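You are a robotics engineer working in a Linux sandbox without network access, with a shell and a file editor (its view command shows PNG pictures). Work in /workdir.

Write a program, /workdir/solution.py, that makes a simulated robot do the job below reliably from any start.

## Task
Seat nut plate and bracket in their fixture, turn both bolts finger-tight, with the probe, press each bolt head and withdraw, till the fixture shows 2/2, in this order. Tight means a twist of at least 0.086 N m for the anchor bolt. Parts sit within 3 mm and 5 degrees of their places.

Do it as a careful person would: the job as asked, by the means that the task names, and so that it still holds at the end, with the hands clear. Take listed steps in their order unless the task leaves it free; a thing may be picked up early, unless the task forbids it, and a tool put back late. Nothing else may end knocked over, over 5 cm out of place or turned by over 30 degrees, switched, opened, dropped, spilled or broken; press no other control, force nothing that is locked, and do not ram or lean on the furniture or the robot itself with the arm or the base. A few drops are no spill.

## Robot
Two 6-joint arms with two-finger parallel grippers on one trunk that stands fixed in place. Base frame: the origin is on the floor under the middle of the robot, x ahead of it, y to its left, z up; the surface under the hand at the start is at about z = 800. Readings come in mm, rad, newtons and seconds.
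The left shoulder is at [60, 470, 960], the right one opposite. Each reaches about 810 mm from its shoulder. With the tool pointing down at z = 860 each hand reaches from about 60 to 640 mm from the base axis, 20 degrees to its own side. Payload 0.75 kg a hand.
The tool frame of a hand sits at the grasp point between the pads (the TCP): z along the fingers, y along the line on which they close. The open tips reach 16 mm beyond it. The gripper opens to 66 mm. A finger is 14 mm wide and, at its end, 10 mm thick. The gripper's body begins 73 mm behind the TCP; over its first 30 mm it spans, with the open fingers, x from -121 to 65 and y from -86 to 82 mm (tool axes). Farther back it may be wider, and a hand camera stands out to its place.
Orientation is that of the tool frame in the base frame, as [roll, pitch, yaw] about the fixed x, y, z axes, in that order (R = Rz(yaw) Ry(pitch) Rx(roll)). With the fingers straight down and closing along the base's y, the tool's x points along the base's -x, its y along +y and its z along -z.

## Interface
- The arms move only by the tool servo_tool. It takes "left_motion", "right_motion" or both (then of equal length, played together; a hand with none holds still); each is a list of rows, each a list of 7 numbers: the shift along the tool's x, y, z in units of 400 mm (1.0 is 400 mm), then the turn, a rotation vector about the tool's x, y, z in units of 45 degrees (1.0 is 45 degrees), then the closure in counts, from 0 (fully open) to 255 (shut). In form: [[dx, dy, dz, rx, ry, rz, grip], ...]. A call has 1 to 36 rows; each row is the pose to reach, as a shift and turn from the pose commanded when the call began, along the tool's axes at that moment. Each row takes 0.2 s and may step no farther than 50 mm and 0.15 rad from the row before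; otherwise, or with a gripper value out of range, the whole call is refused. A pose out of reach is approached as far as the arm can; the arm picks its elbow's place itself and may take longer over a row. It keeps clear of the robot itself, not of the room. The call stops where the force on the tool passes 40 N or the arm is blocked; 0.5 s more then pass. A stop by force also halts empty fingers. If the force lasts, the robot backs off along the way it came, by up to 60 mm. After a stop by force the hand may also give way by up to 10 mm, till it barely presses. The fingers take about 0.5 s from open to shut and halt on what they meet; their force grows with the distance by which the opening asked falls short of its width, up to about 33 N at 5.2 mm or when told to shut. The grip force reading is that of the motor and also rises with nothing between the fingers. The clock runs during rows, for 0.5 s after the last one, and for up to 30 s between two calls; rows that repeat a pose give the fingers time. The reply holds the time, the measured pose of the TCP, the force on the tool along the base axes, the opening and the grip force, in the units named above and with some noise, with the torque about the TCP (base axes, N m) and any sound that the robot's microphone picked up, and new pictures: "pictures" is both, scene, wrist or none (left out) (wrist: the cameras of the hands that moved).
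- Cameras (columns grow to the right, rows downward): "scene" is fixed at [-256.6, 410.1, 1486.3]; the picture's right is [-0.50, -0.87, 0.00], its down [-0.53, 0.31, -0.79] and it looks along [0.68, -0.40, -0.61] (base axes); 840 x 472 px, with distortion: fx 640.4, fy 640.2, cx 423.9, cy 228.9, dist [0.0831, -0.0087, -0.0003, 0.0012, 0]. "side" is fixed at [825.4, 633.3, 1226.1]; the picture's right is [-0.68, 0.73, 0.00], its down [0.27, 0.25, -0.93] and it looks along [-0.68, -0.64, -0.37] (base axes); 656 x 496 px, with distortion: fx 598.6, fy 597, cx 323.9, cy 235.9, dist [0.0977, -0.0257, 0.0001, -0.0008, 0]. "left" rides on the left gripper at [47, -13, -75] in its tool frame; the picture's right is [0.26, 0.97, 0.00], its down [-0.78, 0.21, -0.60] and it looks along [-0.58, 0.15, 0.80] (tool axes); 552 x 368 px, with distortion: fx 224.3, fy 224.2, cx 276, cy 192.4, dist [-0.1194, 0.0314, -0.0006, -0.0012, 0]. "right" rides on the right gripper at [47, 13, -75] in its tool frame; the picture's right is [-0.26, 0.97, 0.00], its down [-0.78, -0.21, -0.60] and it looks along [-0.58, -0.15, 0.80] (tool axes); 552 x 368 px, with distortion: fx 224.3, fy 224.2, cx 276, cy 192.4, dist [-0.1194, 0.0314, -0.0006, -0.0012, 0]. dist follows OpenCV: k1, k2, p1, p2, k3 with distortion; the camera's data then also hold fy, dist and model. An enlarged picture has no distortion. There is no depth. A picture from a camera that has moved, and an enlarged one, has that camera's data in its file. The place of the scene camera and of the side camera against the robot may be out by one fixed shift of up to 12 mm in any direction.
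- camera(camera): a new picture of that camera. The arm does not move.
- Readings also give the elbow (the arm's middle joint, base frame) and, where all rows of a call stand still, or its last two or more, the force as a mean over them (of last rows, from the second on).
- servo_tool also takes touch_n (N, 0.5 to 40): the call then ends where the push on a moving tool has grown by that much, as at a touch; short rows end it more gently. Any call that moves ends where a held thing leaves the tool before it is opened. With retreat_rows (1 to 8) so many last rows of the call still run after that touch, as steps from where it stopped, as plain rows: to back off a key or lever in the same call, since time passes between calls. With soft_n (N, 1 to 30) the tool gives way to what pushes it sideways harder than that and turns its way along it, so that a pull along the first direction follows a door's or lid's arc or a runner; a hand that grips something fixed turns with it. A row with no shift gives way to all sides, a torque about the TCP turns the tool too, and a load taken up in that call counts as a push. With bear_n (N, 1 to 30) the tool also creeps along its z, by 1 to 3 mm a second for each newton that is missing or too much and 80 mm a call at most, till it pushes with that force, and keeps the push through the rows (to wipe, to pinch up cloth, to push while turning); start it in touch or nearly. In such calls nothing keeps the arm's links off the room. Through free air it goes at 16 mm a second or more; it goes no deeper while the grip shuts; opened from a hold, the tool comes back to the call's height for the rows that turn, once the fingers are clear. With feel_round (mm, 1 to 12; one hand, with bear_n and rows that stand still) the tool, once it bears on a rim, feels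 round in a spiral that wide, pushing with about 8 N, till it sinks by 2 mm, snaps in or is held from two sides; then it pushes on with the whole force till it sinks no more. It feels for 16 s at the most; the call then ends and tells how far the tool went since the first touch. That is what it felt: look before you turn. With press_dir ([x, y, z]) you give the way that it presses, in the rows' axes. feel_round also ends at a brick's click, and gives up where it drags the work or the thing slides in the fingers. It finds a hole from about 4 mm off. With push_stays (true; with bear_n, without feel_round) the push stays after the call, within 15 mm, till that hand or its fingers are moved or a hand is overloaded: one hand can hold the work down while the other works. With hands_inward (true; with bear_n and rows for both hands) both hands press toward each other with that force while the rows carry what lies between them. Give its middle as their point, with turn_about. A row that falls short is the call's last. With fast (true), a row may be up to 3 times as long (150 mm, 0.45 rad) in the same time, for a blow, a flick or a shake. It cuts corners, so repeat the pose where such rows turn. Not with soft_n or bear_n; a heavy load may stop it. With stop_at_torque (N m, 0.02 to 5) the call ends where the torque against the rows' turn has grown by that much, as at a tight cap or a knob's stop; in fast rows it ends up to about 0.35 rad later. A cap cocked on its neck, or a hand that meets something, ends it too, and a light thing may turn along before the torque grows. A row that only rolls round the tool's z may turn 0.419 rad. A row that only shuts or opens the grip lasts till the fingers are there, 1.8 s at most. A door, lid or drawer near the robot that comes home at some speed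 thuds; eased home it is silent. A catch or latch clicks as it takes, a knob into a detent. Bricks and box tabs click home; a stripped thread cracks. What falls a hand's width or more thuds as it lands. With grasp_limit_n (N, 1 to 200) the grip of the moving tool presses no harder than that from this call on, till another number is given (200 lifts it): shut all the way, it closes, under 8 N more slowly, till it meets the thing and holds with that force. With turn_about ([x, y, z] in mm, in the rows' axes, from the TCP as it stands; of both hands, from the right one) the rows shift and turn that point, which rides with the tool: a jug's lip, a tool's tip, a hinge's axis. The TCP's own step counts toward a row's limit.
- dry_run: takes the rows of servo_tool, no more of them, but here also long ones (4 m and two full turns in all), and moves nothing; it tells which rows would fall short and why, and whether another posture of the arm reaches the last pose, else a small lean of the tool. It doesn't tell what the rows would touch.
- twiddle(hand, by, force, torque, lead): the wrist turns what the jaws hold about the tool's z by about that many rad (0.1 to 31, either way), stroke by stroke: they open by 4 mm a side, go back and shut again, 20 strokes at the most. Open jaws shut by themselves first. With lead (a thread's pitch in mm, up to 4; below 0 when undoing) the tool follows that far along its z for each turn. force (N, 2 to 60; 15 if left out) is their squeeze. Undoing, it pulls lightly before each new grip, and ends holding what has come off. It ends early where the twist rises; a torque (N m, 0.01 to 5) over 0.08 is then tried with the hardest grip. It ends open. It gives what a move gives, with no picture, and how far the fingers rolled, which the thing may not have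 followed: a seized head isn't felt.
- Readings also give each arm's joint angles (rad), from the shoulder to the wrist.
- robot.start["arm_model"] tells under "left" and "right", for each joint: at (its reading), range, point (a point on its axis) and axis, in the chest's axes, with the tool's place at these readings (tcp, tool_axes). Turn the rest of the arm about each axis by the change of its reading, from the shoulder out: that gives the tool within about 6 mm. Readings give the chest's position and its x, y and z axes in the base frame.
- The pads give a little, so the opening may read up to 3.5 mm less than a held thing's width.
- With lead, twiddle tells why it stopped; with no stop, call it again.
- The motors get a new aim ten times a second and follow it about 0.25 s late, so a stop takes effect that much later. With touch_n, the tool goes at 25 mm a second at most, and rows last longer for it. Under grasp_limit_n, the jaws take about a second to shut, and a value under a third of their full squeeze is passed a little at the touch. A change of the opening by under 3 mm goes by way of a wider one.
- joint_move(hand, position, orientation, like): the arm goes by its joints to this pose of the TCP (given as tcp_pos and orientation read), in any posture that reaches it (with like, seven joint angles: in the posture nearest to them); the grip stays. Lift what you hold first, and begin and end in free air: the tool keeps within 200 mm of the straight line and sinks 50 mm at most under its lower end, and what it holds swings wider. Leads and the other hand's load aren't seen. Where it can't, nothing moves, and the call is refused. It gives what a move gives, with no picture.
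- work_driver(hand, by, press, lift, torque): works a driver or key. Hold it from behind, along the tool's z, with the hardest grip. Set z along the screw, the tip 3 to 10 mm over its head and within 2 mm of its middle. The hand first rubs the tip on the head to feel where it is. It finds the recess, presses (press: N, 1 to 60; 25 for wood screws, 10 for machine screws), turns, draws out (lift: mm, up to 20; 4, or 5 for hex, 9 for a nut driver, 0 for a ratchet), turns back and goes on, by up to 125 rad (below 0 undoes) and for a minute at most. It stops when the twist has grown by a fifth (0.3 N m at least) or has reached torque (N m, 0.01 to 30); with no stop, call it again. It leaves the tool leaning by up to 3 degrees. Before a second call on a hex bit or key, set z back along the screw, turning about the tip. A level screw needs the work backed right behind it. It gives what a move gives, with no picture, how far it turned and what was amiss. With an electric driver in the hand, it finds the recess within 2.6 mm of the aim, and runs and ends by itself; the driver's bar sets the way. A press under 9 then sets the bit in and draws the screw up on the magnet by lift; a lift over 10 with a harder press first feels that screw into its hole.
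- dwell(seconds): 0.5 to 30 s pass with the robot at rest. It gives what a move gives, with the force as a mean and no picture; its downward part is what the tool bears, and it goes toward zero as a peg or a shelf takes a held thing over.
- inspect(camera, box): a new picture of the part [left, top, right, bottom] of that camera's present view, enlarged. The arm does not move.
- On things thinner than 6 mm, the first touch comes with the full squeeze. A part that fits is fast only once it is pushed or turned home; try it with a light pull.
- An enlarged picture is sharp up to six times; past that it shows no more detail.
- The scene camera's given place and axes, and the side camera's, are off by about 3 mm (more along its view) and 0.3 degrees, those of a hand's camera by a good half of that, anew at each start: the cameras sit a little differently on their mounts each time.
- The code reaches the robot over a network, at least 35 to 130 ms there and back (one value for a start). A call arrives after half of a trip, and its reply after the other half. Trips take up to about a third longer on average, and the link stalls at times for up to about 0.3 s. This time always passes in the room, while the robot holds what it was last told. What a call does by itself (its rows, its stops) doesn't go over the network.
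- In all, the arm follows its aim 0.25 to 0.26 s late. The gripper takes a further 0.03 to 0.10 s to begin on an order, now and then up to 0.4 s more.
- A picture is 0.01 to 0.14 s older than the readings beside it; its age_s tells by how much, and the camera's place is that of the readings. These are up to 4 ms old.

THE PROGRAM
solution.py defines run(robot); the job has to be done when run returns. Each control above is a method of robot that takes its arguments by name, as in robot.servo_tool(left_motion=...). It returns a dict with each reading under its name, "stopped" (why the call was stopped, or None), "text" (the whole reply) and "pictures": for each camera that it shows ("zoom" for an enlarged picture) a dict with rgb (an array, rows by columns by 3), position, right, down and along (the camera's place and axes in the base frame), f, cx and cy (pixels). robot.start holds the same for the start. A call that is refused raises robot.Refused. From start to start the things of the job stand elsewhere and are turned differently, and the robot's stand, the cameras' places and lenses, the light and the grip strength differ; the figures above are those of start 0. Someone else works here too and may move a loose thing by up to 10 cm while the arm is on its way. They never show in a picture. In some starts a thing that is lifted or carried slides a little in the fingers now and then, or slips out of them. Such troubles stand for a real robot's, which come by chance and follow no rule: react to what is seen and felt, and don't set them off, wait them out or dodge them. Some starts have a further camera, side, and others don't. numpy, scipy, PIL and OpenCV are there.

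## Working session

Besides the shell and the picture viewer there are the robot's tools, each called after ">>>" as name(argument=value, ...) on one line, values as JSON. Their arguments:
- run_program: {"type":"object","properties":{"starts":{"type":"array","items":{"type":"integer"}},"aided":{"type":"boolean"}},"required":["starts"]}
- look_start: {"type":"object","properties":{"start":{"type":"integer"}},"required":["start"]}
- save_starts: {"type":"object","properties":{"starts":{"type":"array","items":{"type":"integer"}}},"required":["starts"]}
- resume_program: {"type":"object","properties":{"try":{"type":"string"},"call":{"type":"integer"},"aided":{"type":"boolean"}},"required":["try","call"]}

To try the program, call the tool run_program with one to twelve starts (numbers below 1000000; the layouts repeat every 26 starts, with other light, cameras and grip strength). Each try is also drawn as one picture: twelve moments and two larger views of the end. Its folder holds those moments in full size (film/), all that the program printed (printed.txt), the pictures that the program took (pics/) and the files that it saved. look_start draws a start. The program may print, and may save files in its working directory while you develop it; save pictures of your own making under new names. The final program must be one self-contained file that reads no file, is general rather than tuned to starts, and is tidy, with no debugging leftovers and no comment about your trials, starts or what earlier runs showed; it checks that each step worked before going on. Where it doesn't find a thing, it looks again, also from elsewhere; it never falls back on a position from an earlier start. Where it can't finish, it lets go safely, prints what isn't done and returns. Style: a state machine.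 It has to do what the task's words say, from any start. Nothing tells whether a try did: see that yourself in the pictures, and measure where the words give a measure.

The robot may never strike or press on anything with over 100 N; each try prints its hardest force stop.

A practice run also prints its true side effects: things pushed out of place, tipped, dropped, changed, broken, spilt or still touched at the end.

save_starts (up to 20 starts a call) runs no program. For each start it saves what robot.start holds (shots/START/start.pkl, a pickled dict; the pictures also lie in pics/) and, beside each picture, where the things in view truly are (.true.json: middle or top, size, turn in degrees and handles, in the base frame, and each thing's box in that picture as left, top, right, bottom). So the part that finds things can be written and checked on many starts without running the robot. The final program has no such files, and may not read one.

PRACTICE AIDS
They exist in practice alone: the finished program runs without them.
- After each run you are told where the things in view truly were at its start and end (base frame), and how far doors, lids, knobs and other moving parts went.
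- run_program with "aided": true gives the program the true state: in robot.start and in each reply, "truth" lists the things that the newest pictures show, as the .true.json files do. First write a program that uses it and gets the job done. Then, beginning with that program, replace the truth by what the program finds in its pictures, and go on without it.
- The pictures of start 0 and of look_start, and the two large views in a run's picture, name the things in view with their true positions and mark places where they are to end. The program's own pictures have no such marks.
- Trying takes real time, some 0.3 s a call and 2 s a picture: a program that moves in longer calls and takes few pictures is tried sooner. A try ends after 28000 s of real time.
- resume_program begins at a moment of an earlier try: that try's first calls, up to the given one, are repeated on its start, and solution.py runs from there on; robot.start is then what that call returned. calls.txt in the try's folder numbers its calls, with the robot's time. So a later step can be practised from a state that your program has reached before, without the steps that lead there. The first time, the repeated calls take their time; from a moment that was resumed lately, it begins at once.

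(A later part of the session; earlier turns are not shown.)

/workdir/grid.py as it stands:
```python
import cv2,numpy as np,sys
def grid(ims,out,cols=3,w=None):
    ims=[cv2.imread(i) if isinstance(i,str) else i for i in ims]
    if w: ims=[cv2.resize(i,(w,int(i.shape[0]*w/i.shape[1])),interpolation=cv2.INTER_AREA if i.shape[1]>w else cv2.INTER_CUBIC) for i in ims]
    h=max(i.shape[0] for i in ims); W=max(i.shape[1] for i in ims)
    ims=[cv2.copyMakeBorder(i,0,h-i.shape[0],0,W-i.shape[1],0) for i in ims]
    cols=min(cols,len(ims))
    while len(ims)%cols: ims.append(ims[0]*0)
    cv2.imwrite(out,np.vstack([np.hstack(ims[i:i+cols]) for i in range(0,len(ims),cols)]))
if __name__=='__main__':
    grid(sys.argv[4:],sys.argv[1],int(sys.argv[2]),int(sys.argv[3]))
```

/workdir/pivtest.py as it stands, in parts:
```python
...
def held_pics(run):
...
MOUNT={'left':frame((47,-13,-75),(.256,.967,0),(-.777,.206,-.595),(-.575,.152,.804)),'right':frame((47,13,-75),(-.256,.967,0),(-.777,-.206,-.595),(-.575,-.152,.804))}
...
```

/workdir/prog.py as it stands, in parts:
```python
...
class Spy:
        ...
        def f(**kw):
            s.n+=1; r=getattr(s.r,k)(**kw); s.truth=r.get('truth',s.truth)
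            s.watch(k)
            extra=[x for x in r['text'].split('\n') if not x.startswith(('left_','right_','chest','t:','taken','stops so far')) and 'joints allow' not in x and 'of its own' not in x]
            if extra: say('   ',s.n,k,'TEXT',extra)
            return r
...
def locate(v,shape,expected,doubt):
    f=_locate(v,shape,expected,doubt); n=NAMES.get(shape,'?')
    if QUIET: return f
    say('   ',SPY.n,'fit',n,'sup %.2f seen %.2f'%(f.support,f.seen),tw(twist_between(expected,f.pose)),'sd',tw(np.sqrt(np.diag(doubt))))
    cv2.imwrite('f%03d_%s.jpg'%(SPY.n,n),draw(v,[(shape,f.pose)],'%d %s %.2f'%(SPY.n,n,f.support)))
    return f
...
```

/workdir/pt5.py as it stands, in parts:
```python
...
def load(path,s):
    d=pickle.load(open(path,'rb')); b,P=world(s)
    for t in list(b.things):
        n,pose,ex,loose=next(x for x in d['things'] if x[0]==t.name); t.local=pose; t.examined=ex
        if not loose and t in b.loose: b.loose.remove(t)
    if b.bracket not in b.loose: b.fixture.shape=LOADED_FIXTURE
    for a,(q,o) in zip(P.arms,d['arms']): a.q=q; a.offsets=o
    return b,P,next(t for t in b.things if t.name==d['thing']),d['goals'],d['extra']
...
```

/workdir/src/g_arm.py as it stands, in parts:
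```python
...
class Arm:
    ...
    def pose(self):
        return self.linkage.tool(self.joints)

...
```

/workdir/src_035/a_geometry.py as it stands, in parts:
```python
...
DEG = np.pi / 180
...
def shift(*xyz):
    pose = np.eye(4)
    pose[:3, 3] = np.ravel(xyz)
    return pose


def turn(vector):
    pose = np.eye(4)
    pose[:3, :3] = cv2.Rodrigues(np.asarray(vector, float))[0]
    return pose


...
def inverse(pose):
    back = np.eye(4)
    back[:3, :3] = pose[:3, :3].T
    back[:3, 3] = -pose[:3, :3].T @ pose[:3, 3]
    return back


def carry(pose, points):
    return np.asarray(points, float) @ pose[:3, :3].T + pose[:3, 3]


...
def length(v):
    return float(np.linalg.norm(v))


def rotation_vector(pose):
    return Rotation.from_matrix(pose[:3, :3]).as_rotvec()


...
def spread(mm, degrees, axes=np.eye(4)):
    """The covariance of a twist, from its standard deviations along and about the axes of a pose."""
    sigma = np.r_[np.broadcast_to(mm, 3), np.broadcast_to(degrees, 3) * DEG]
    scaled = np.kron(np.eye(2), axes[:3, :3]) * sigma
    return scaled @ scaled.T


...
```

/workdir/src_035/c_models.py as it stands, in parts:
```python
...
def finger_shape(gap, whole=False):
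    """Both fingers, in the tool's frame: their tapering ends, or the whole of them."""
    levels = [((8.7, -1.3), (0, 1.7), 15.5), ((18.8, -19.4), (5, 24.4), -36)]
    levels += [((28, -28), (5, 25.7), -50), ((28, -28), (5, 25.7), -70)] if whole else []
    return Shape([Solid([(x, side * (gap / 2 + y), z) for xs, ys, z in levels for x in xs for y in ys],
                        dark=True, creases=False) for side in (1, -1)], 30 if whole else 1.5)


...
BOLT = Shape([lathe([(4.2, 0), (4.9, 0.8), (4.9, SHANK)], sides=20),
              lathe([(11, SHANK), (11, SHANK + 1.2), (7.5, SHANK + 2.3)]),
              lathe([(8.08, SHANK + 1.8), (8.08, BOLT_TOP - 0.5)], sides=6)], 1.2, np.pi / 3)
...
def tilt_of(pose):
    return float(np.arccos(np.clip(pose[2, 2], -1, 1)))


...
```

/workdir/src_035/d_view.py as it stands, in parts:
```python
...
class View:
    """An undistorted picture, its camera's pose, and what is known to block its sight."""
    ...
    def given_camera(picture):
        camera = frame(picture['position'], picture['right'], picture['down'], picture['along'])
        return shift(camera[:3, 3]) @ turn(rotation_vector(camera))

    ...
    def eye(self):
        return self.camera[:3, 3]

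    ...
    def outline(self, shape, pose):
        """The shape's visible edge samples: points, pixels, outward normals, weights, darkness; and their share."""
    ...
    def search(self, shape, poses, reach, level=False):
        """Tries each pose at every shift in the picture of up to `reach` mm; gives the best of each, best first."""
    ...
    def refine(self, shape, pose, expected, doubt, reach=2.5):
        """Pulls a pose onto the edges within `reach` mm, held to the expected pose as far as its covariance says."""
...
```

```bash
cd /workdir; grep -n "STATE start_bolt" -A400 runs/036_start55/log.txt | grep -v -E "fit (fix|brack)|stroke|settle|gap asked" | sed -e 's/ sd \[.*//' -e 's/np.float64//g' | cut -c1-170 | tr -s ' ' | head -135; grep -n "second bolt" runs/036_start52/log.txt | head -8 | cut -c1-250
```

```text
141:STATE start_bolt 153 22 min
142-HOLE first bolt [ 100. -123.46 0.17] 0.0986272118732972 ([443.0, -50.0, 813.0], 125.0, 0)
143-LEG first bolt right cost 2.2 w 16 at [-2. -1. 38.] lean 16/16 1.9s
145- 157 fit bolt sup 0.64 seen 1.00 [-0.27 -2.51 1.53 -5.37 1.2 -7.05]
146- 159 fit bolt sup 0.63 seen 1.00 [-0.44 -2.42 -0.11 -4.24 1.12 -0.71]
149- 165 fit bolt sup 0.59 seen 1.00 [-0.13 -1.86 0.2 -4.38 -0.16 -0.44]
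152- 170 TRUTHNEW anchor bolt [443.0, -52.0, 830.0] 137.0 1
153- 171 fit bolt sup 0.83 seen 0.65 [-0.34 0.06 1.58 1.67 -1.47 8.63]
154- SWING first bolt 0.83 -> 0.83 [-0.32 -0.01 1.79 1.83 -1.72 8.31]
155- 171 fit bolt sup 0.83 seen 0.66 [-0.33 0.01 1.77 1.84 -1.68 8.49]
156- ENDFOR first bolt [-17. 30. 24.] hold [-0.3 -0.8 35.9] tilt 2.2
157- 172 TRUTHNEW anchor bolt [345.0, 71.0, 866.0] 106.0 1
160- 174 fit bolt sup 0.62 seen 0.66 [ 0.11 0.56 -0.22 -0.67 1.17 2.14]
161- SWING first bolt 0.62 -> 0.63 [ 0.05 0.57 0.31 0.24 -1.47 49.44]
162- 174 fit bolt sup 0.64 seen 0.64 [ 0.34 0.81 -0.87 -0.48 2.37 0.39]
163- 175 TRUTHNEW anchor bolt [340.0, 69.0, 854.0] 106.0 2
166- 177 fit bolt sup 0.69 seen 0.65 [-1. -0.29 1.04 1.15 -0.98 1.08]
167- SWING first bolt 0.69 -> 0.77 [-1.04 -0.16 1.2 2.2 -1.02 0.53]
168- 177 fit bolt sup 0.58 seen 0.66 [-1.76 -0.83 0.5 -1.49 3.29 0.56]
169- 178 TRUTHNEW anchor bolt [340.0, 70.0, 844.0] 106.0 1
173- 181 fit bolt sup 0.57 seen 0.66 [-0.92 -0.25 0.6 0.39 -0.31 1.47]
174- SWING first bolt 0.57 -> 0.68 [ 4.46 3.63 3.38 15.09 -17.76 -1.68]
175- SWUNG
176- 181 fit bolt sup 0.68 seen 0.63 [-0.49 -0.06 0.12 -0.19 0.73 0.47]
177- 182 TRUTHNEW anchor bolt [339.0, 69.0, 837.0] 105.0 2
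178- OVER [0 0] [ -0.26 1.03 6.14 14.06 -16.82 -1.08] ([339.0, 69.0, 838.0], 104.0, 2)
179- STAND 3.1999999999999993 [ -0.12 1.09 5.93 14.02 -17. -0.94] [1.2 2.2 0.7]
180- STAND 1 [ -0.1 1.21 5.72 14.05 -17.01 -0.94] [ 4.1 11. 4.1]
181- STAND -1.5 [ 0.05 1.09 5.52 14. -17.01 -0.94] [4. 7.2 3.1]
182- STAND -2.5 [ 0.11 1.19 5.61 13.97 -17.08 -0.86] [ -4.7 -10.2 -0.1]
183- 193 fit bolt sup 0.52 seen 0.55 [ 1.36 1.75 -0.39 -1.39 0.14 4.54]
184- SWING first bolt 0.52 -> 0.65 [ 3.01 2.87 6.2 9.11 -11.86 -1.04]
185- SWUNG
186- 193 fit bolt sup 0.59 seen 0.56 [ 0.31 -1.2 0.39 -2.12 -1.29 -1.3 ]
187- STOOD [ 2.86 3.19 11.67 22.81 -29.04 -1.38] 9.087669061683982 37.082462864660236 ([339.0, 69.0, 837.0], 104.0, 3)
188- 194 TRUTHNEW anchor bolt [336.0, 66.0, 860.0] 104.0 2
189-SETBACK the first bolt has tipped in the fingers
190:STATE start_bolt 194 24 min
193- 197 TRUTHNEW anchor bolt [337.0, 65.0, 880.0] 104.0 1
194- ENDFOR first bolt [-17. 30. 24.] hold [ 7. 1.8 27.3] tilt 35.7
195- 199 TRUTHNEW anchor bolt [338.0, 61.0, 851.0] 158.0 17
196- 200 TRUTHNEW anchor bolt [342.0, 65.0, 849.0] -140.0 29
199- 203 fit bolt sup 0.58 seen 0.56 [ 0.68 0.75 0.88 1.33 -1.37 -0.1 ]
200- SWING first bolt 0.58 -> 0.74 [ 9.5 4.98 -2.66 13.88 -28.68 -0.1 ]
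201- SWUNG
202- 203 fit bolt sup 0.74 seen 0.58 [ 0.03 0.01 -0.46 0.05 -0.08 -0.17]
203-SETBACK the first bolt has swung in the fingers
204:STATE start_bolt 203 24 min
207- ENDFOR first bolt [-17. 30. 24.] hold [-0.8 -1.1 35. ] tilt 30.9
208- 208 TRUTHNEW anchor bolt [342.0, 69.0, 861.0] -142.0 27
211- 212 fit bolt sup 0.82 seen 0.57 [ 0.21 0.19 -0.36 -0.05 0.05 0.73]
212- SWING first bolt 0.82 -> 0.81 [ 0.21 0.18 -0.36 -0.15 0.02 0.88]
213- 212 fit bolt sup 0.78 seen 0.57 [ 0.18 0.19 -0.31 0.04 0.06 0.49]
216- 215 fit bolt sup 0.77 seen 0.56 [ 0.11 0.18 -0.15 0.2 -0.01 0.28]
217- SWING first bolt 0.77 -> 0.68 [ 3.81 3.68 2.06 11.92 -12.79 0.9 ]
218- 215 fit bolt sup 0.62 seen 0.58 [-2.69 -2.18 1.34 -5.12 5.59 0.97]
222- 218 fit bolt sup 0.51 seen 0.60 [-1.67 -0.26 -1.02 -0.19 1.13 3.67]
223- SWING first bolt 0.51 -> 0.65 [ 4.41 3.79 2.22 16.26 -19.14 -3.99]
224- SWUNG
225- 218 fit bolt sup 0.66 seen 0.62 [ 0.46 -0.43 1.69 0.16 -3.68 -0.09]
226- 219 servo_tool TEXT ['stopped in row 4 (right hand): the held thing left the tool; the commanded pose is now the measured one']
227-SETBACK the right arm stopped in row 4 (right hand): the held thing left the tool; the commanded pose is now the measured one
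228:STATE start_bolt 219 25 min
233- 227 fit bolt sup 0.82 seen 1.00 [-1.12 -0.26 -0.8 -1.48 3.09 9.93]
236- 230 fit bolt sup 0.66 seen 0.88 [-2.79 -1.25 0.82 -2.37 4.21 -0.51]
239- 233 fit bolt sup 0.75 seen 0.99 [-1.68 0.89 -0.22 1.91 4. 0.11]
240-HOLE first bolt [ 0.01 0.35 23.77] 0.38532723523497064 ([340.0, 70.0, 836.0], 101.0, 0)
241-STATE tighten_bolt 233 26 min
242-HOLE first bolt [ 0.01 0.35 23.77] 0.38532723523497064 ([340.0, 70.0, 836.0], 101.0, 0)
243-TURNING 2.3076923076923075 left ((-2.6), (2.6))
247- 237 fit bolt sup 0.73 seen 1.00 [ 0.23 -1.55 -0.67 -4.13 -0.56 0.86]
255- 245 fit bolt sup 0.66 seen 0.85 [ 0.94 -1.81 0.15 -4.68 -2.04 -5.48]
266- 262 TRUTHNEW anchor bolt [340.0, 69.0, 831.0] -22.0 0
271- 265 fit bolt sup 0.67 seen 0.90 [ 0.63 -2.15 -0.77 -4.15 -1.67 -8.78]
286- 284 fit bolt sup 0.70 seen 0.94 [-1.7 0.73 0.38 2.45 4.2 -7.64]
289- 287 servo_tool TEXT ['stopped in row 8 (left hand): the torque grew by the amount asked; the commanded pose is now the measured one']
290-STOP the left arm stopped in row 8 (left hand): the torque grew by the amount asked; the commanded pose is now the measured one
295- 291 fit bolt sup 0.68 seen 0.84 [ 1.4 -1.08 0.56 -3.57 -3.1 -1.43]
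298- 294 servo_tool TEXT ['stopped in row 4 (left hand): the torque grew by the amount asked; the commanded pose is now the measured one']
299-STOP the left arm stopped in row 4 (left hand): the torque grew by the amount asked; the commanded pose is now the measured one
304- 299 fit bolt sup 0.82 seen 1.00 [-0.53 0.25 -0.79 -2.12 3.27 -8.32]
307- 302 fit bolt sup 0.63 seen 0.88 [-2.45 -1.32 1.21 -2.05 4.43 -0.12]
310- 305 fit bolt sup 0.75 seen 0.97 [-1.43 1.45 -0.2 2.84 4.14 0.01]
311-HOLE first bolt [ 0.57 0.9 14.52] 0.5309244354481868 ([340.0, 70.0, 827.0], 82.0, 0)
312:STATE start_bolt 305 29 min
313-HOLE second bolt [-77.85 -82.06 -1.15] 0.11876370909618164 ([263.0, -73.0, 813.0], 119.0, 0)
314-LEG second bolt right cost 0.3 w 16 at [-0. -1. 36.] lean 8/8 1.3s
316- 308 TRUTHNEW anchor bolt [268.0, -141.0, 811.0] -58.0 100
317- 309 TRUTHNEW anchor bolt [273.0, -157.0, 811.0] -44.0 112
318- 309 fit bolt sup 0.00 seen 0.00 [0. 0. 0. 0. 0. 0.]
319- 310 TRUTHNEW anchor bolt [273.0, -163.0, 811.0] -42.0 112
320- 310 fit bolt sup 0.00 seen 0.00 [0. 0. 0. 0. 0. 0.]
321-SETBACK the second bolt is not where it was
322:STATE start_bolt 310 29 min
325- 316 EXAM second bolt 1 here [0.3, 0.27, 0.26, 0.24] both -0.21 
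326- 318 EXAM second bolt 2 here [(0.62), (0.58), (0.54), 0.29] both 0.22 [288. -62.3 813.6] tilt 78.7
328- 321 EXAM second bolt 3 here [(0.69), (0.68), (0.67), (0.58)] both 0.29 [286.8 -58.8 805.3] tilt 86.3
330- 324 EXAM second bolt 4 here [(0.64), (0.63), (0.62), (0.61)] both 0.29 [286.8 -58.8 805.3] tilt 86.3
331- SCAN second bolt [([299, 0, 821], 0.36, 1.0), ([313, 11, 821], 0.35, 0.8), ([301, 3, 817], 0.33, 0.97), ([342, -45, 825], 0.31, 0.75), ([307, 7, 822], 0.3, 1.0)]
332- SCAN second bolt [([273, -164, 811], 0.55, 1.0), ([273, -164, 812], 0.55, 1.0), ([517, 54, 812], 0.42, 1.0), ([511, -115, 811], 0.41, 0.95), ([511, -114, 811], 0.3
333- 332 EXAM second bolt 1 here [0.52, 0.51, 0.51, 0.47] both -0.21 
334- 334 EXAM second bolt 2 here [0.44, 0.42, 0.42, 0.41] both 0.46 [ 272.4 -165.5 813.3] tilt 113.3
335- 336 EXAM second bolt 3 here [0.54, 0.54, 0.54, 0.48] both 0.50 [ 272.4 -164.1 807.3] tilt 110.7
336- 338 EXAM second bolt 4 here [0.51, 0.51, 0.49, 0.49] both 0.50 [ 272.4 -164.1 807.3] tilt 110.7
337- 338 fit bolt sup 0.50 seen 1.00 [ 0.64 -2.02 3.43 2.67 -4.1 0.4 ]
338-LOCATED second bolt [ 272.9 -164.4 807.9] tilt 110.1 TRUE ([273.0, -163.0, 811.0], -42.0, 112) 24 calls 234s
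339-HOLE second bolt [ -71. -183.52 -23.49] 110.09827286945715 ([273.0, -163.0, 811.0], -42.0, 112)
340-LEG probe left cost 0.4 interim w 34 at [ -1. 1. 150.] lean 8/8 41.3s
342- 342 fit probe sup 0.71 seen 1.00 [-0.92 -0.94 0.39 -0.25 0.12 -2.21]
343- 344 fit probe sup 0.72 seen 1.00 [-0.43 0.02 0.33 -0.08 0.08 0.39]
346- 354 fit probe sup 0.71 seen 1.00 [ 0.14 -0.22 0.43 -0.1 0. -1.38]
349- 358 TRUTHNEW probe [470.0, 146.0, 900.0] 96.0 1
350- 359 fit probe sup 0.71 seen 1.00 [ 0.07 0.19 -0.18 -0.15 0.09 -0.19]
351- SWING probe 0.71 -> 0.71 [ 0.06 0.21 -0.16 -0.16 0.1 -1.3 ]
352- 359 fit probe sup 0.71 seen 1.00 [ 0.04 0.21 -0.08 -0.16 0.05 -0.33]
353- ENDFOR probe [-28. 380. -0.] hold [ -1.6 0.4 149.9] tilt 0.9
354- 360 TRUTHNEW probe [324.0, 419.0, 914.0] 120.0 0
355- 361 fit probe sup 0.73 seen 1.00 [-0.04 0.01 0. 0.01 0.01 -0.01]
356- SWING probe 0.73 -> 0.73 [-0.04 0.01 0.01 0.01 0. 0.11]
357- 361 fit probe sup 0.73 seen 1.00 [-0.04 0.01 0.01 0.01 0. 0.05]
358- 362 TRUTHNEW probe [325.0, 422.0, 901.0] 119.0 1
359- 363 fit probe sup 0.73 seen 1.00 [-0. 0. 0. 0. 0. -0.04]
360- SWING probe 0.73 -> 0.73 [-0.01 -0. 0.04 0. -0.01 -0. ]
361- 363 fit probe sup 0.73 seen 1.00 [-0.01 0. 0.03 0. -0.01 -0.08]
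362- 364 TRUTHNEW probe [324.0, 419.0, 894.0] 120.0 0
364- 368 fit probe sup 0.73 seen 1.00 [-3.39 0.08 0.07 0.02 1.19 -0.07]
365- SWING probe 0.73 -> 0.73 [-3.57 0.07 0.07 0.02 1.25 -0.29]
366- 368 fit probe sup 0.72 seen 1.00 [-3.44 0.03 0.07 0. 1.2 -0.2 ]
368- 373 EXAM probe 1 here [0.83, 0.83, 0.75, 0.75] both -0.21 
369- 375 EXAM probe 2 here [0.77, 0.77, 0.77, 0.77] both 0.79 [331.7 417.4 890.6] tilt 0.4
370- 375 fit probe sup 0.77 seen 1.00 [-0.99 -0.29 0.15 -0.2 0.25 0.25]
371-LOCATED probe [331.8 417.7 890. ] tilt 0.2 TRUE ([323.0, 421.0, 890.0], 120.0, 0) 4 calls 18s
372-SETBACK there is no way to grip the second bolt
373:STATE start_bolt 375 36 min
376-HOLE second bolt [ -71.01 -183.52 -23.5 ] 110.10185363749919 ([273.0, -163.0, 811.0], -42.0, 112)
51:   SCAN second bolt [([323, 214, 831], 0.65, 1.0), ([253, 26, 813], 0.61, 1.0), ([253, 25, 811], 0.6, 1.0), ([339, 71, 834], 0.58, 1.0), ([337, 71, 831], 0.53, 0.95)]
53:    72 EXAM second bolt 1 here [0.59, 0.58, 0.57, 0.56] both -0.21 
55:    75 EXAM second bolt 2 here [0.44, 0.43, 0.41, 0.41] both 0.34 [321.  218.  834.7] tilt 20.4
57:    78 EXAM second bolt 3 here [0.58, 0.58, 0.57, 0.57] both 0.34 [321.  218.  834.7] tilt 20.4
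59:    81 EXAM second bolt 4 here [0.62, 0.62, 0.6, 0.6] both 0.52 [324.4 214.3 827.8] tilt 23.2
61:LOCATED second bolt [325.6 213.9 828. ] tilt 21.0 TRUE ([259.0, 26.0, 811.0], 131.0, 112) 13 calls 307s
188:HOLE second bolt [-11.12  44.55  14.31] 21.07065209292261 ([259.0, 26.0, 811.0], 131.0, 112)
189:LEG second bolt left cost 0.5  w 16 at [ 0. -1. 36.] lean 9/13 2.0s
```

```bash
cd /workdir; cat pt5.py; ls runs/036_start55/leg*.pkl runs/036_start52/leg*.pkl; grep -B2 -A1 -h "SWUNG" runs/036_start*/log.txt | grep -E "SWING" | cut -c1-120; grep -c "SWING.*bolt" runs/036_start*/log.txt | tr '\n' ' '
```

```text
from plantest import *
def load(path,s):
    d=pickle.load(open(path,'rb')); b,P=world(s)
    for t in list(b.things):
        n,pose,ex,loose=next(x for x in d['things'] if x[0]==t.name); t.local=pose; t.examined=ex
        if not loose and t in b.loose: b.loose.remove(t)
    if b.bracket not in b.loose: b.fixture.shape=LOADED_FIXTURE
    for a,(q,o) in zip(P.arms,d['arms']): a.q=q; a.offsets=o
    return b,P,next(t for t in b.things if t.name==d['thing']),d['goals'],d['extra']
if __name__=='__main__':
  for p in sys.argv[1:]:
    b,P,t,goals,extra=load(p,int(p.split('start')[1].split('/')[0])); t0=time.time()
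    leg=P.next_leg(t,goals,extra); L=leg.arm.linkage
    print(p,leg.thing.name,leg.arm.side,'%.1f'%leg.cost,leg.interim,'spare',L.spare_reach(leg.thing.pose@leg.grasp.hold).round(),L.spare_reach(leg.goal@leg.grasp.hold).round(),L.spare_reach(shift(0,0,25)@leg.goal@leg.grasp.hold).round(),'%.0fs'%(time.time()-t0))
runs/036_start52/leg081.pkl
runs/036_start52/leg131.pkl
runs/036_start52/leg169.pkl
runs/036_start52/leg215.pkl
runs/036_start52/leg311.pkl
runs/036_start52/leg351.pkl
runs/036_start52/leg355.pkl
runs/036_start52/leg359.pkl
runs/036_start52/leg363.pkl
runs/036_start52/leg367.pkl
runs/036_start55/leg069.pkl
runs/036_start55/leg106.pkl
runs/036_start55/leg153.pkl
runs/036_start55/leg305.pkl
runs/036_start55/leg338.pkl
runs/036_start55/leg375.pkl
runs/036_start55/leg379.pkl
runs/036_start55/leg383.pkl
   SWING first bolt 0.57 -> 0.68 [  4.46   3.63   3.38  15.09 -17.76  -1.68]
   SWING first bolt 0.52 -> 0.65 [  3.01   2.87   6.2    9.11 -11.86  -1.04]
   SWING first bolt 0.58 -> 0.74 [  9.5    4.98  -2.66  13.88 -28.68  -0.1 ]
   SWING first bolt 0.51 -> 0.65 [  4.41   3.79   2.22  16.26 -19.14  -3.99]
   SWING second bolt 0.52 -> 0.67 [-1.81 -0.77  3.1   8.14  8.77  5.86]
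   SWING probe 0.48 -> 0.66 [  3.11 -11.97   1.71  -5.03  -1.32  -0.  ]
   SWING probe 0.50 -> 0.70 [  6.15 -11.37   2.01  -4.85  -2.6    0.08]
   SWING first bolt 0.70 -> 0.76 [ 2.44  1.37 -3.06  4.16 -8.77  0.35]
   SWING probe 0.50 -> 0.65 [-3.9  -7.14  2.61 -3.09  1.65  0.39]
   SWING first bolt 0.57 -> 0.64 [-4.91 -4.27  2.01 -9.43 10.55  0.37]
   SWING first bolt 0.58 -> 0.77 [ 1.21 -1.49  2.36 -8.02 12.11  8.22]
   SWING second bolt 0.59 -> 0.81 [ 0.43  1.35  0.24  6.89 -0.92 59.29]
   SWING probe 0.00 -> 0.66 [-1.55 -9.06 -0.09 -2.4   0.74  3.24]
   SWING probe 0.56 -> 0.63 [-0.83  0.42 -6.16 -0.84 -0.47 -0.26]
   SWING probe 0.41 -> 0.65 [-6.4  -3.46  0.9  -1.24  2.25  0.08]
runs/036_start52/log.txt:0 runs/036_start55/log.txt:9 runs/036_start56/log.txt:0 runs/036_start57/log.txt:10 runs/036_start59/log.txt:10 runs/036_start60/log.txt:10 runs/036_start61/log.txt:0 runs/036_start63/log.txt:10 runs/036_start64/log.txt:16 runs/036_start65/log.txt:18 runs/036_start66/log.txt:10 runs/036_start67/log.txt:10 
```

```bash
cd /workdir; r=runs/036_start55; python grid.py v/a.jpg 3 520 $r/f174_bolt.jpg $r/f177_bolt.jpg $r/f181_bolt.jpg $r/f193_bolt.jpg $r/f215_bolt.jpg $r/f218_bolt.jpg $r/f332_exam.jpg $r/f336_exam.jpg runs/036_start52/f325_bolt.jpg
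```

```text
(no output)
```

View /workdir/v/a.jpg

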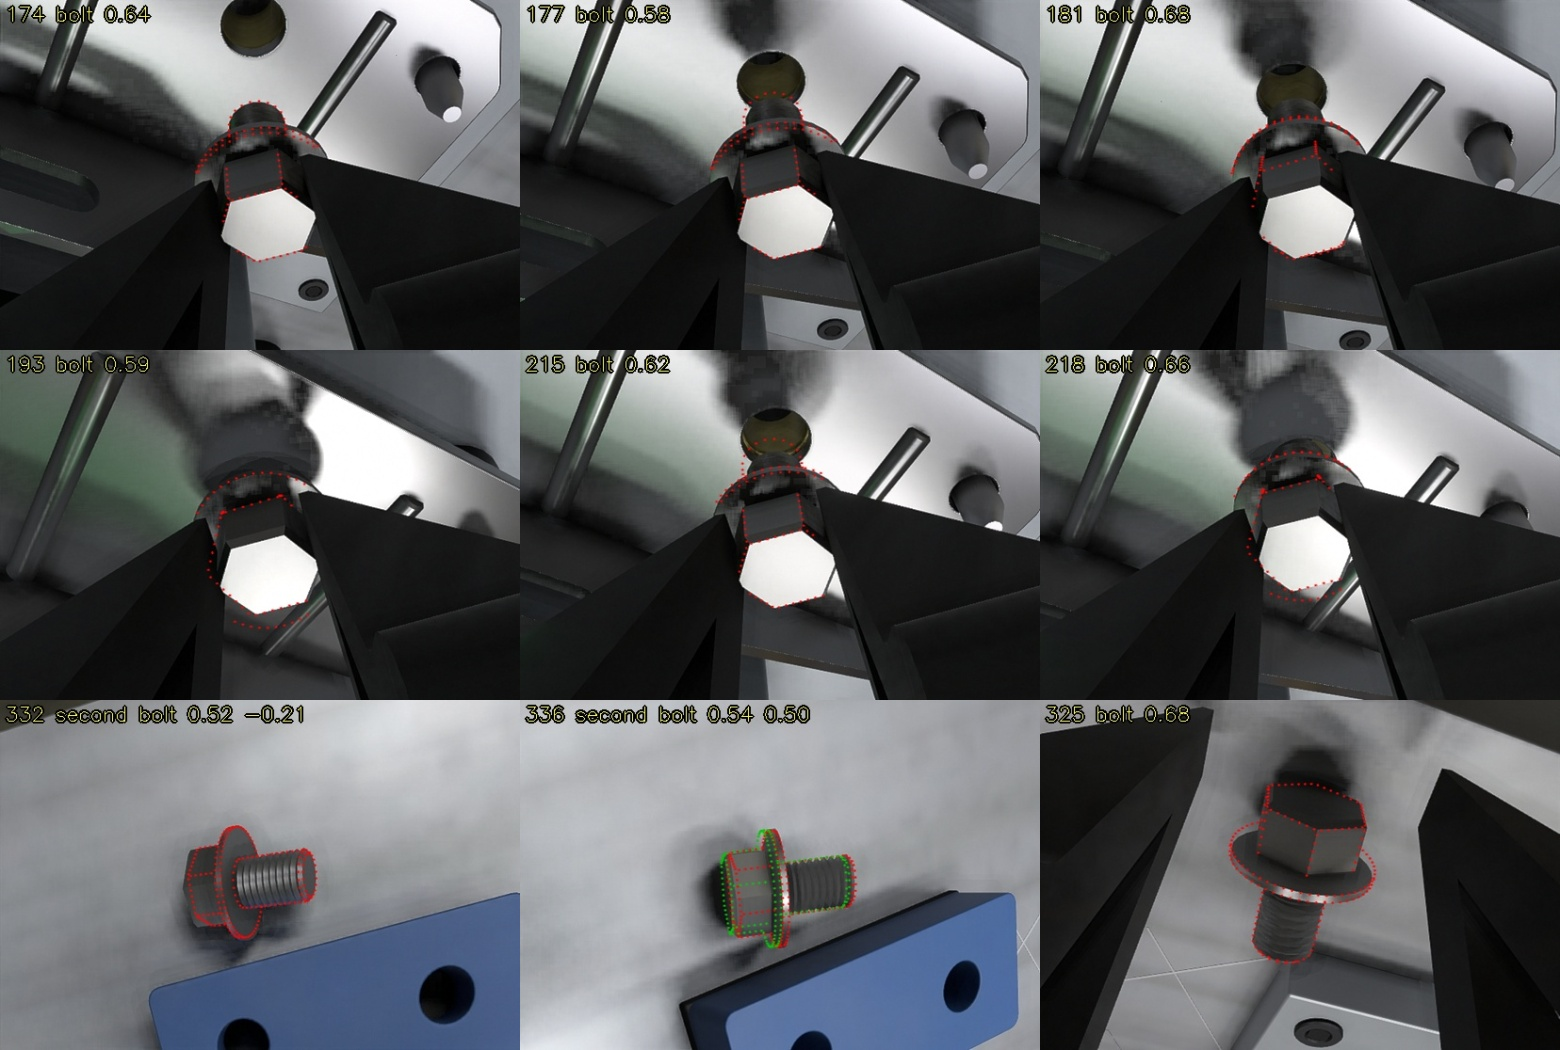

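```bash
cd /workdir; cat pivtest.py; cat tools.py | head -40; cat runs/036_start55/pics/181_zoom.json | head -c 700; ls runs/036_start55/pics | sed -n 100,112p; head -c 600 runs/036_start55/calls.txt
```

```text
import sys,re,json,glob,time
from tools import *
exec(src(*'abcd'))
TIPS=16.2
def held_pics(run):
    ins=[int(l.split()[0]) for l in open(run+'/calls.txt') if 'inspect' in l]
    pics=dict(zip(ins,sorted(glob.glob(run+'/pics/*zoom.png'))))
    out=[];held=False;side=None;truth=None;gap=0;turning=False
    for l in open(run+'/log.txt'):
        if l.startswith('LEG'): side=re.search('left|right',l).group(); isbolt='bolt' in l; turning=False
        if l.startswith('TURNING'): turning=True
        m=re.search(r'gap asked (\S+) got (\S+)',l)
        if m and side and not turning:
            if float(m[1])==0: held=isbolt and float(m[2])>5; gap=float(m[2])
            elif float(m[1])<60: held=False
        m=re.search(r'TRUTHNEW anchor bolt .* (\S+) (\S+)$',l) 
        if m: truth=float(m[2])
        m=re.search(r'(OVER|STOOD).*, (\d+)\)$',l)
        if m: truth=float(m[2])
        m=re.match(r'\s+(\d+) fit bolt sup (\S+)',l)
        if m and held: out.append((int(m[1]),pics[int(m[1])],side,gap,truth,float(m[2])))
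    return out
MOUNT={'left':frame((47,-13,-75),(.256,.967,0),(-.777,.206,-.595),(-.575,.152,.804)),'right':frame((47,13,-75),(-.256,.967,0),(-.777,-.206,-.595),(-.575,-.152,.804))}
if __name__=='__main__':
  ims=[]
  for s in sys.argv[1:]:
    for n,p,side,gap,truth,sup in held_pics('runs/035_start'+s):
        d=json.load(open(p[:-3]+'json')); d['rgb']=cv2.imread(p)[:,:,::-1]
        M=MOUNT[side]; M=shift(M[:3,3])@turn(rotation_vector(M))
        tool=View.given_camera(d)@inverse(M); v=View(d,M)
        F=finger_shape(gap); r=v.search(F,[np.eye(4)],6); ff=v.refine(F,r[0].pose,np.eye(4),spread(1.8,.3),3); v.camera=inverse(ff.pose)@M if ff.support>.5 else M
        v.blockers=[(finger_shape(gap,True),np.eye(4),.8)]
        t=time.time()
        z=5 if gap<11 else 23
        poses=[shift(0,0,13.5)@turn(Y*a*DEG)@turn(X*np.pi)@turn(Z*sp*DEG)@shift(0,0,-z) for a in range(-180,180,8) if gap<11 or abs(a)<115 for sp in (0,15,30,45)]
        rough=v.search(BOLT,poses,5)
        fits=sorted([v.refine(BOLT,f.pose,f.pose,spread((1.5,.7,1.5),(2,4,5)),1.5) for f in rough[:5]],key=lambda f:-f.merit)
        b=fits[0]
        sw=lambda f:np.degrees(np.arctan2(f.pose[0,2],-f.pose[2,2]))
        print(s,n,'gap',gap,'old %.2f'%sup,'true tilt',truth,'| fit tilt %.0f'%(tilt_of(tool@b.pose)/DEG),[(round(sw(f)),round(float(f.merit),2)) for f in fits],'%.1fs'%(time.time()-t))
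        ims.append(draw(v,[(BOLT,b.pose)],text='%s %d %.2f'%(s,n,b.merit)))
        cv2.imwrite('/tmp/pv_%s_%03d.jpg'%(s,n),ims[-1])
import glob,pickle
def src(*names):
    return ''.join(open(f).read() for f in sorted(glob.glob('/workdir/src/*.py')) if not names or f.split('/')[-1][0] in names)
from grid import grid
import cv2,numpy as np
def draw(view,items,k=1.0,text=None):
    im=cv2.resize(view.rgb[:,:,::-1],None,fx=k,fy=k,interpolation=cv2.INTER_CUBIC)
    for n,(shape,pose) in enumerate(items):
        _,px,nr,w,dark,_=view.outline(shape,pose)
        for p,d in zip(px,dark):
            cv2.circle(im,tuple(np.round(((p+.5)*k-.5)*16).astype(int).tolist()),14,[(0,0,255),(0,200,0),(255,0,255),(255,128,0)][n%4],-1,cv2.LINE_AA,4)
    if text: cv2.putText(im,text,(5,22),0,.7,(0,0,0),4); cv2.putText(im,text,(5,22),0,.7,(0,255,255),1)
    return im
def rect(view,pose,xr,yr,k=5,gridmm=10):
    xs=np.arange(xr[0],xr[1],1/k); ys=np.arange(yr[1],yr[0],-1/k)
    P=np.stack([*np.meshgrid(xs,ys),np.zeros((len(ys),len(xs)))],-1)@pose[:3,:3].T+pose[:3,3]
    im=cv2.remap(view.rgb[:,:,::-1],view.project(P).astype(np.float32),None,cv2.INTER_CUBIC)
    o=im.copy()
    for x in range(int(np.ceil(xr[0]/gridmm))*gridmm,int(xr[1]),gridmm):
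        u=int(round((x-xr[0])*k)); cv2.line(o,(u,0),(u,9999),(0,0,255),1); cv2.putText(im,str(x),(u+2,12),0,.4,(255,0,0),1);cv2.putText(o,str(x),(u+2,12),0,.4,(255,0,0),1)
    for y in range(int(np.ceil(yr[0]/gridmm))*gridmm,int(yr[1]),gridmm):
        v=int(round((yr[1]-y)*k)); cv2.line(o,(0,v),(9999,v),(0,0,255),1); cv2.putText(im,str(y),(2,v-2),0,.4,(255,0,0),1);cv2.putText(o,str(y),(2,v-2),0,.4,(255,0,0),1)
    return cv2.addWeighted(im,.65,o,.35,0)
125_zoom.png
127_zoom.json
127_zoom.png
128_zoom.json
128_zoom.png
132_zoom.json
132_zoom.png
134_zoom.json
134_zoom.png
142_zoom.json
142_zoom.png
151_zoom.json
151_zoom.png
1 2.5 s servo_tool
2 4.2 s servo_tool
3 4.4 s inspect
4 4.6 s inspect
5 8.1 s servo_tool
6 8.2 s inspect
7 11.8 s servo_tool
8 11.9 s inspect
9 15.0 s servo_tool
10 15.1 s inspect
11 19.7 s servo_tool
12 23.1 s servo_tool
13 23.3 s inspect
14 23.4 s inspect
15 26.0 s servo_tool
16 26.1 s inspect
17 29.2 s servo_tool
18 29.3 s inspect
19 35.2 s servo_tool
20 35.4 s inspect
21 37.7 s servo_tool
22 37.8 s inspect
23 40.5 s servo_tool
24 40.6 s inspect
25 43.9 s servo_tool
26 46.6 s servo_tool
27 46.8 s inspect
28 49.5 s servo_tool
29 49.6 s inspect
30 49.8 s inspect
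31 50.0 s inspect
32 50.1 s incat: runs/036_start55/pics/181_zoom.json: No such file or directory
```

```bash
cd /workdir; cat > piv2.py <<'E'
from pivtest import *
import pickle
def seqs(run):
    out=[];last=None
    for x in held_pics(run):
        if last is not None and x[0]==last[0]: continue
        if last is None or x[3]!=last[3] or x[0]-last[0]>30: out.append([])
        out[-1].append(x); last=x
    return out
def mkview(p,side,gap,cam=None):
    d=json.load(open(p[:-3]+'json')); d['rgb']=cv2.imread(p)[:,:,::-1]
    M=MOUNT[side]; M=shift(M[:3,3])@turn(rotation_vector(M))
    tool=View.given_camera(d)@inverse(M); v=View(d,M)
    if cam is None:
        F=finger_shape(gap); r=v.search(F,[np.eye(4)],6); ff=v.refine(F,r[0].pose,np.eye(4),spread(1.8,.3),3); cam=inverse(ff.pose)@M if ff.support>.5 else M
    v.camera=cam; v.blockers=[(finger_shape(gap,True),np.eye(4),.8)]
    return v,tool
def L(v,f): return v.outline(BOLT,f.pose)[3].sum()
if __name__=='__main__':
  for run in sys.argv[1:]:
    for sq in seqs(run):
        ref=cam=None
        for n,p,side,gap,truth,sup in sq:
            v,tool=mkview(p,side,gap,cam); cam=v.camera
            if ref is None:
                z=5 if gap<11 else 23
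                poses=[shift(0,0,13.5)@turn(Y*a*DEG)@turn(X*np.pi)@turn(Z*sp*DEG)@shift(0,0,-z) for a in range(-180,180,8) if gap<11 or abs(a)<115 for sp in (0,15,30,45)]
                fits=[v.refine(BOLT,f.pose,f.pose,spread((1.5,.7,1.5),(2,4,5)),1.5) for f in v.search(BOLT,poses,5)[:6]]
                b=max(fits,key=lambda f:(f.support-.3)*L(v,f)); ref=b.pose
                print(run[5:],n,'REF gap',gap,'truth',truth,'tilt %.0f sup %.2f L %.0f'%(tilt_of(tool@ref)/DEG,b.support,L(v,b)),flush=True); continue
            pads=shift(0,0,13)
            poses=[pads@turn(Y*s)@inverse(pads)@ref@turn(Z*sp) for s in np.linspace(-56,56,15)*DEG for sp in np.arange(4)*15*DEG]
            rough=v.search(BOLT,poses,5); rough=rough[:3]+sorted(rough[3:],key=lambda f:-(f.support-.3)*L(v,f))[:3]
            fits=[v.refine(BOLT,f.pose,f.pose,spread((1.5,.7,1.5),(2,4,4),pads),1.5) for f in rough]
            un=v.locate(BOLT,ref,spread(1.0,(1,1,10),ref)); ang=lambda f:np.degrees(np.arccos(np.clip(f.pose[:3,2]@ref[:3,2],-1,1)))
            s='   %d truth %s | un %.2f L%.0f d%.1f t%.0f'%(n,truth,un.support,L(v,un),length(carry(un.pose,(0,0,26))-carry(ref,(0,0,26))),tilt_of(tool@un.pose)/DEG)
            for lam in (None,.3,0):
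                sc=(lambda f:f.support) if lam is None else (lambda f:(f.support-lam)*L(v,f))
                b=max(fits,key=sc); s+=' | a%2.0f t%2.0f x%.2f'%(ang(b),tilt_of(tool@b.pose)/DEG,sc(b)/max(sc(un),1e-3))
            print(s,flush=True)
E
export OMP_NUM_THREADS=1; (python piv2.py runs/035_start* > /tmp/p35.txt 2>&1 &) ; timeout 550 python piv2.py runs/036_start* > /tmp/p36.txt 2>&1; sleep 5; wc -l /tmp/p3?.txt; awk '/REF/ || /a( [89]|[1-9][0-9]) t/' /tmp/p35.txt /tmp/p36.txt | cut -c1-130 | head -150
```

```text
  108 /tmp/p35.txt
  103 /tmp/p36.txt
  211 total
035_start1 217 REF gap 15.5 truth 1.0 tilt 3 sup 0.77 L 96
035_start1 356 REF gap 15.3 truth 1.0 tilt 5 sup 0.78 L 119
035_start1 565 REF gap 15.7 truth 2.0 tilt 4 sup 0.69 L 95
   568 truth 2.0 | un 0.49 L89 d0.9 t3 | a 9 t 5 x1.16 | a 9 t 5 x1.52 | a 9 t 5 x1.25
   569 truth 2.0 | un 0.47 L89 d1.0 t4 | a10 t 7 x1.23 | a10 t 7 x1.74 | a10 t 7 x1.32
   572 truth 2.0 | un 0.49 L92 d2.0 t6 | a10 t 5 x1.21 | a10 t 5 x1.58 | a10 t 5 x1.24
   581 truth 2.0 | un 0.57 L92 d0.8 t7 | a 9 t 2 x1.20 | a 9 t 2 x1.45 | a 9 t 2 x1.23
   593 truth 3.0 | un 0.51 L91 d1.2 t8 | a10 t 1 x1.24 | a10 t 1 x1.64 | a 8 t 2 x1.28
   611 truth 5.0 | un 0.53 L89 d0.9 t8 | a 9 t18 x1.13 | a 9 t18 x1.45 | a 9 t18 x1.26
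   615 truth 6.0 | un 0.58 L93 d0.9 t7 | a11 t 2 x1.09 | a11 t 2 x1.20 | a11 t 2 x1.11
   627 truth 3.0 | un 0.47 L89 d0.9 t10 | a41 t53 x1.17 | a41 t53 x1.52 | a41 t53 x1.21
035_start10 252 REF gap 15.6 truth 1.0 tilt 2 sup 0.66 L 96
035_start10 364 REF gap 15.6 truth 1.0 tilt 1 sup 0.70 L 96
035_start13 174 REF gap 7.7 truth 178.0 tilt 175 sup 0.63 L 109
035_start13 216 REF gap 15.5 truth 113.0 tilt 106 sup 0.85 L 111
035_start13 247 REF gap 13.6 truth 69.0 tilt 86 sup 0.67 L 131
035_start13 265 REF gap 13.7 truth 44.0 tilt 32 sup 0.52 L 106
   266 truth 44.0 | un 0.51 L124 d0.4 t32 | a14 t44 x1.06 | a14 t44 x1.59 | a14 t44 x1.47
   273 truth 44.0 | un 0.46 L109 d3.1 t33 | a14 t43 x1.47 | a14 t43 x3.04 | a14 t43 x1.91
   274 truth 44.0 | un 0.38 L132 d3.1 t32 | a15 t43 x1.35 | a15 t43 x3.41 | a15 t43 x1.71
   281 truth 44.0 | un 0.52 L109 d1.9 t31 | a14 t43 x1.35 | a14 t43 x2.39 | a14 t43 x1.76
   282 truth 44.0 | un 0.46 L132 d2.8 t32 | a14 t43 x1.31 | a14 t43 x2.43 | a14 t43 x1.69
   289 truth 44.0 | un 0.55 L109 d2.1 t34 | a 7 t38 x1.03 | a 4 t35 x1.00 | a19 t48 x1.11
   292 truth 44.0 | un 0.48 L100 d0.5 t30 | a17 t46 x1.11 | a17 t46 x1.66 | a17 t46 x1.44
   293 truth 44.0 | un 0.46 L126 d0.4 t31 | a17 t46 x1.14 | a17 t46 x1.81 | a14 t42 x1.50
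   300 truth 44.0 | un 0.47 L98 d1.0 t30 | a13 t42 x1.24 | a13 t42 x2.41 | a13 t42 x1.78
   301 truth 44.0 | un 0.44 L122 d1.4 t31 | a14 t42 x1.15 | a14 t42 x2.08 | a14 t42 x1.62
035_start16 214 REF gap 13.7 truth 0.0 tilt 3 sup 0.85 L 79
   223 truth 1.0 | un 0.74 L76 d1.0 t4 | a 2 t 4 x0.96 | a 9 t11 x1.02 | a 9 t11 x1.05
   230 truth 2.0 | un 0.77 L73 d0.5 t4 | a 1 t 4 x1.02 | a 1 t 4 x1.05 | a11 t 8 x1.06
035_start16 359 REF gap 13.8 truth 96.0 tilt 96 sup 0.84 L 80
   377 truth 32.0 | un 0.50 L83 d2.5 t35 | a13 t45 x1.61 | a13 t45 x2.73 | a13 t45 x1.74
   378 truth 32.0 | un 0.46 L85 d2.4 t35 | a14 t46 x1.62 | a14 t46 x2.92 | a14 t46 x1.71
   385 truth 32.0 | un 0.44 L80 d2.1 t31 | a16 t47 x1.77 | a16 t47 x3.85 | a16 t47 x2.01
   388 truth 32.0 | un 0.49 L79 d3.0 t29 | a16 t45 x1.57 | a16 t45 x2.82 | a16 t45 x1.80
   392 truth 32.0 | un 0.44 L82 d2.1 t28 | a16 t44 x1.78 | a16 t44 x3.78 | a16 t44 x1.96
   399 truth 46.0 | un 0.48 L85 d3.2 t34 | a16 t46 x1.68 | a16 t46 x3.01 | a16 t46 x1.80
035_start16 427 REF gap 13.5 truth 47.0 tilt 81 sup 0.77 L 67
   431 truth 57.0 | un 0.62 L63 d1.3 t8 | a13 t 8 x1.13 | a13 t 8 x1.47 | a13 t 8 x1.33
   434 truth 57.0 | un 0.68 L64 d1.9 t9 | a23 t18 x1.09 | a23 t18 x1.27 | a12 t 8 x1.21
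   437 truth 57.0 | un 0.63 L64 d0.2 t10 | a21 t15 x1.18 | a21 t15 x1.57 | a21 t15 x1.38
   443 truth 10.0 | un 0.64 L66 d1.7 t8 | a18 t12 x1.01 | a18 t12 x1.13 | a18 t12 x1.11
035_start17 233 REF gap 13.8 truth 2.0 tilt 5 sup 0.79 L 111
035_start17 465 REF gap 15.7 truth 1.0 tilt 3 sup 0.75 L 98
035_start18 158 REF gap 15.5 truth 0.0 tilt 2 sup 0.81 L 92
   161 truth 0.0 | un 0.71 L82 d0.3 t3 | a 2 t 4 x1.00 | a10 t 9 x0.97 | a10 t 9 x1.04
   167 truth 1.0 | un 0.73 L80 d0.3 t2 | a 2 t 4 x0.96 | a10 t 9 x1.03 | a10 t 9 x1.07
035_start2 179 REF gap 13.7 truth 0.0 tilt 4 sup 0.86 L 67
   186 truth 0.0 | un 0.77 L66 d0.4 t4 | a 1 t 4 x1.01 | a 1 t 4 x1.01 | a16 t20 x1.06
   191 truth 0.0 | un 0.80 L66 d0.4 t4 | a 1 t 4 x1.00 | a 1 t 4 x1.01 | a16 t19 x1.02
035_start2 315 REF gap 13.9 truth 1.0 tilt 1 sup 0.72 L 80
   321 truth 0.0 | un 0.73 L77 d0.5 t5 | a 9 t 3 x1.06 | a 9 t 3 x1.08 | a 9 t 3 x1.04
   324 truth 0.0 | un 0.78 L79 d0.6 t7 | a 8 t 2 x0.97 | a 8 t 2 x0.90 | a 8 t 2 x0.91
   328 truth 1.0 | un 0.79 L80 d0.7 t7 | a 9 t 2 x0.97 | a 9 t 2 x0.89 | a 9 t 2 x0.91
   340 truth 1.0 | un 0.67 L77 d0.6 t5 | a 9 t 2 x1.12 | a 9 t 2 x1.20 | a 2 t 8 x1.11
035_start6 184 REF gap 15.6 truth 1.0 tilt 6 sup 0.76 L 100
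035_start6 303 REF gap 13.7 truth 0.0 tilt 3 sup 0.68 L 104
036_start55 171 REF gap 14.0 truth 1.0 tilt 4 sup 0.83 L 101
   174 truth 1.0 | un 0.62 L99 d1.5 t1 | a21 t24 x1.06 | a 0 t 4 x1.08 | a 0 t 4 x1.05
036_start55 203 REF gap 13.9 truth 29.0 tilt 34 sup 0.74 L 89
036_start57 228 REF gap 13.7 truth 75.0 tilt 72 sup 0.67 L 129
   244 truth 6.0 | un 0.47 L121 d1.9 t4 | a11 t14 x1.02 | a11 t14 x1.13 | a11 t14 x1.10
036_start57 339 REF gap 13.6 truth 0.0 tilt 4 sup 0.73 L 85
   342 truth 1.0 | un 0.66 L84 d0.3 t4 | a 2 t 4 x1.00 | a15 t17 x0.99 | a15 t17 x1.01
   348 truth 1.0 | un 0.61 L85 d1.0 t4 | a10 t10 x1.02 | a10 t10 x1.11 | a10 t10 x1.09
036_start59 172 REF gap 13.7 truth 0.0 tilt 5 sup 0.80 L 69
036_start59 314 REF gap 15.7 truth 2.0 tilt 4 sup 0.68 L 94
036_start60 418 REF gap 15.6 truth 0.0 tilt 5 sup 0.84 L 100
036_start60 599 REF gap 13.9 truth 71.0 tilt 64 sup 0.67 L 121
036_start63 171 REF gap 15.6 truth 1.0 tilt 3 sup 0.76 L 100
   178 truth 0.0 | un 0.69 L100 d0.1 t4 | a14 t17 x1.02 | a14 t17 x1.04 | a14 t17 x1.02
   185 truth 0.0 | un 0.61 L114 d1.8 t2 | a14 t17 x1.07 | a 6 t 2 x1.11 | a 6 t 2 x1.06
   194 truth 1.0 | un 0.56 L106 d1.2 t0 | a 8 t 3 x1.04 | a 8 t 3 x1.08 | a 8 t 3 x1.04
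036_start63 349 REF gap 13.7 truth 0.0 tilt 5 sup 0.78 L 76
   355 truth 1.0 | un 0.76 L76 d0.9 t5 | a 1 t 5 x0.99 | a 1 t 5 x0.98 | a18 t14 x1.06
   358 truth 1.0 | un 0.76 L76 d0.7 t5 | a 0 t 5 x1.00 | a 0 t 5 x1.00 | a15 t10 x1.04
036_start64 211 REF gap 15.6 truth 0.0 tilt 6 sup 0.74 L 112
   227 truth 1.0 | un 0.66 L111 d0.2 t7 | a13 t21 x0.94 | a 7 t 5 x0.91 | a 7 t 5 x0.97
   231 truth 2.0 | un 0.68 L113 d0.1 t6 | a15 t22 x0.98 | a15 t22 x0.90 | a15 t22 x0.91
   243 truth 1.0 | un 0.52 L107 d1.2 t9 | a 9 t 5 x1.22 | a 9 t 5 x1.63 | a 9 t 5 x1.31
036_start64 355 REF gap 13.9 truth 2.0 tilt 0 sup 0.84 L 68
036_start65 203 REF gap 7.6 truth 178.0 tilt 175 sup 0.67 L 102
036_start65 237 REF gap 15.9 truth 114.0 tilt 107 sup 0.82 L 98
036_start65 295 REF gap 13.7 truth 73.0 tilt 66 sup 0.76 L 119
036_start65 425 REF gap 13.8 truth 1.0 tilt 2 sup 0.82 L 105
036_start66 242 REF gap 15.9 truth 1.0 tilt 6 sup 0.78 L 98
036_start66 360 REF gap 15.7 truth 1.0 tilt 4 sup 0.87 L 81
036_start67 295 REF gap 15.9 truth 0.0 tilt 9 sup 0.67 L 103
   298 truth 1.0 | un 0.70 L98 d0.8 t8 | a 3 t 9 x1.01 | a12 t 4 x0.96 | a12 t 4 x0.98
   301 truth 1.0 | un 0.71 L90 d0.9 t8 | a 8 t 4 x0.96 | a 9 t 4 x0.92 | a12 t 4 x1.00
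   304 truth 1.0 | un 0.68 L98 d0.7 t9 | a 8 t 6 x1.01 | a 3 t10 x0.97 | a 3 t10 x1.00
   314 truth 1.0 | un 0.71 L91 d0.7 t8 | a 4 t 7 x1.02 | a13 t 4 x1.10 | a13 t 4 x1.10
036_start67 414 REF gap 13.7 truth 0.0 tilt 7 sup 0.77 L 71
   417 truth 1.0 | un 0.72 L73 d0.3 t6 | a 8 t 4 x0.93 | a 8 t 4 x0.97 | a 8 t 4 x1.03
   420 truth 2.0 | un 0.72 L73 d0.2 t6 | a 8 t 3 x0.95 | a 8 t 3 x0.97 | a22 t16 x1.05
   431 truth 2.0 | un 0.76 L74 d0.3 t7 | a 1 t 7 x1.01 | a 1 t 7 x1.02 | a12 t 4 x1.05
```

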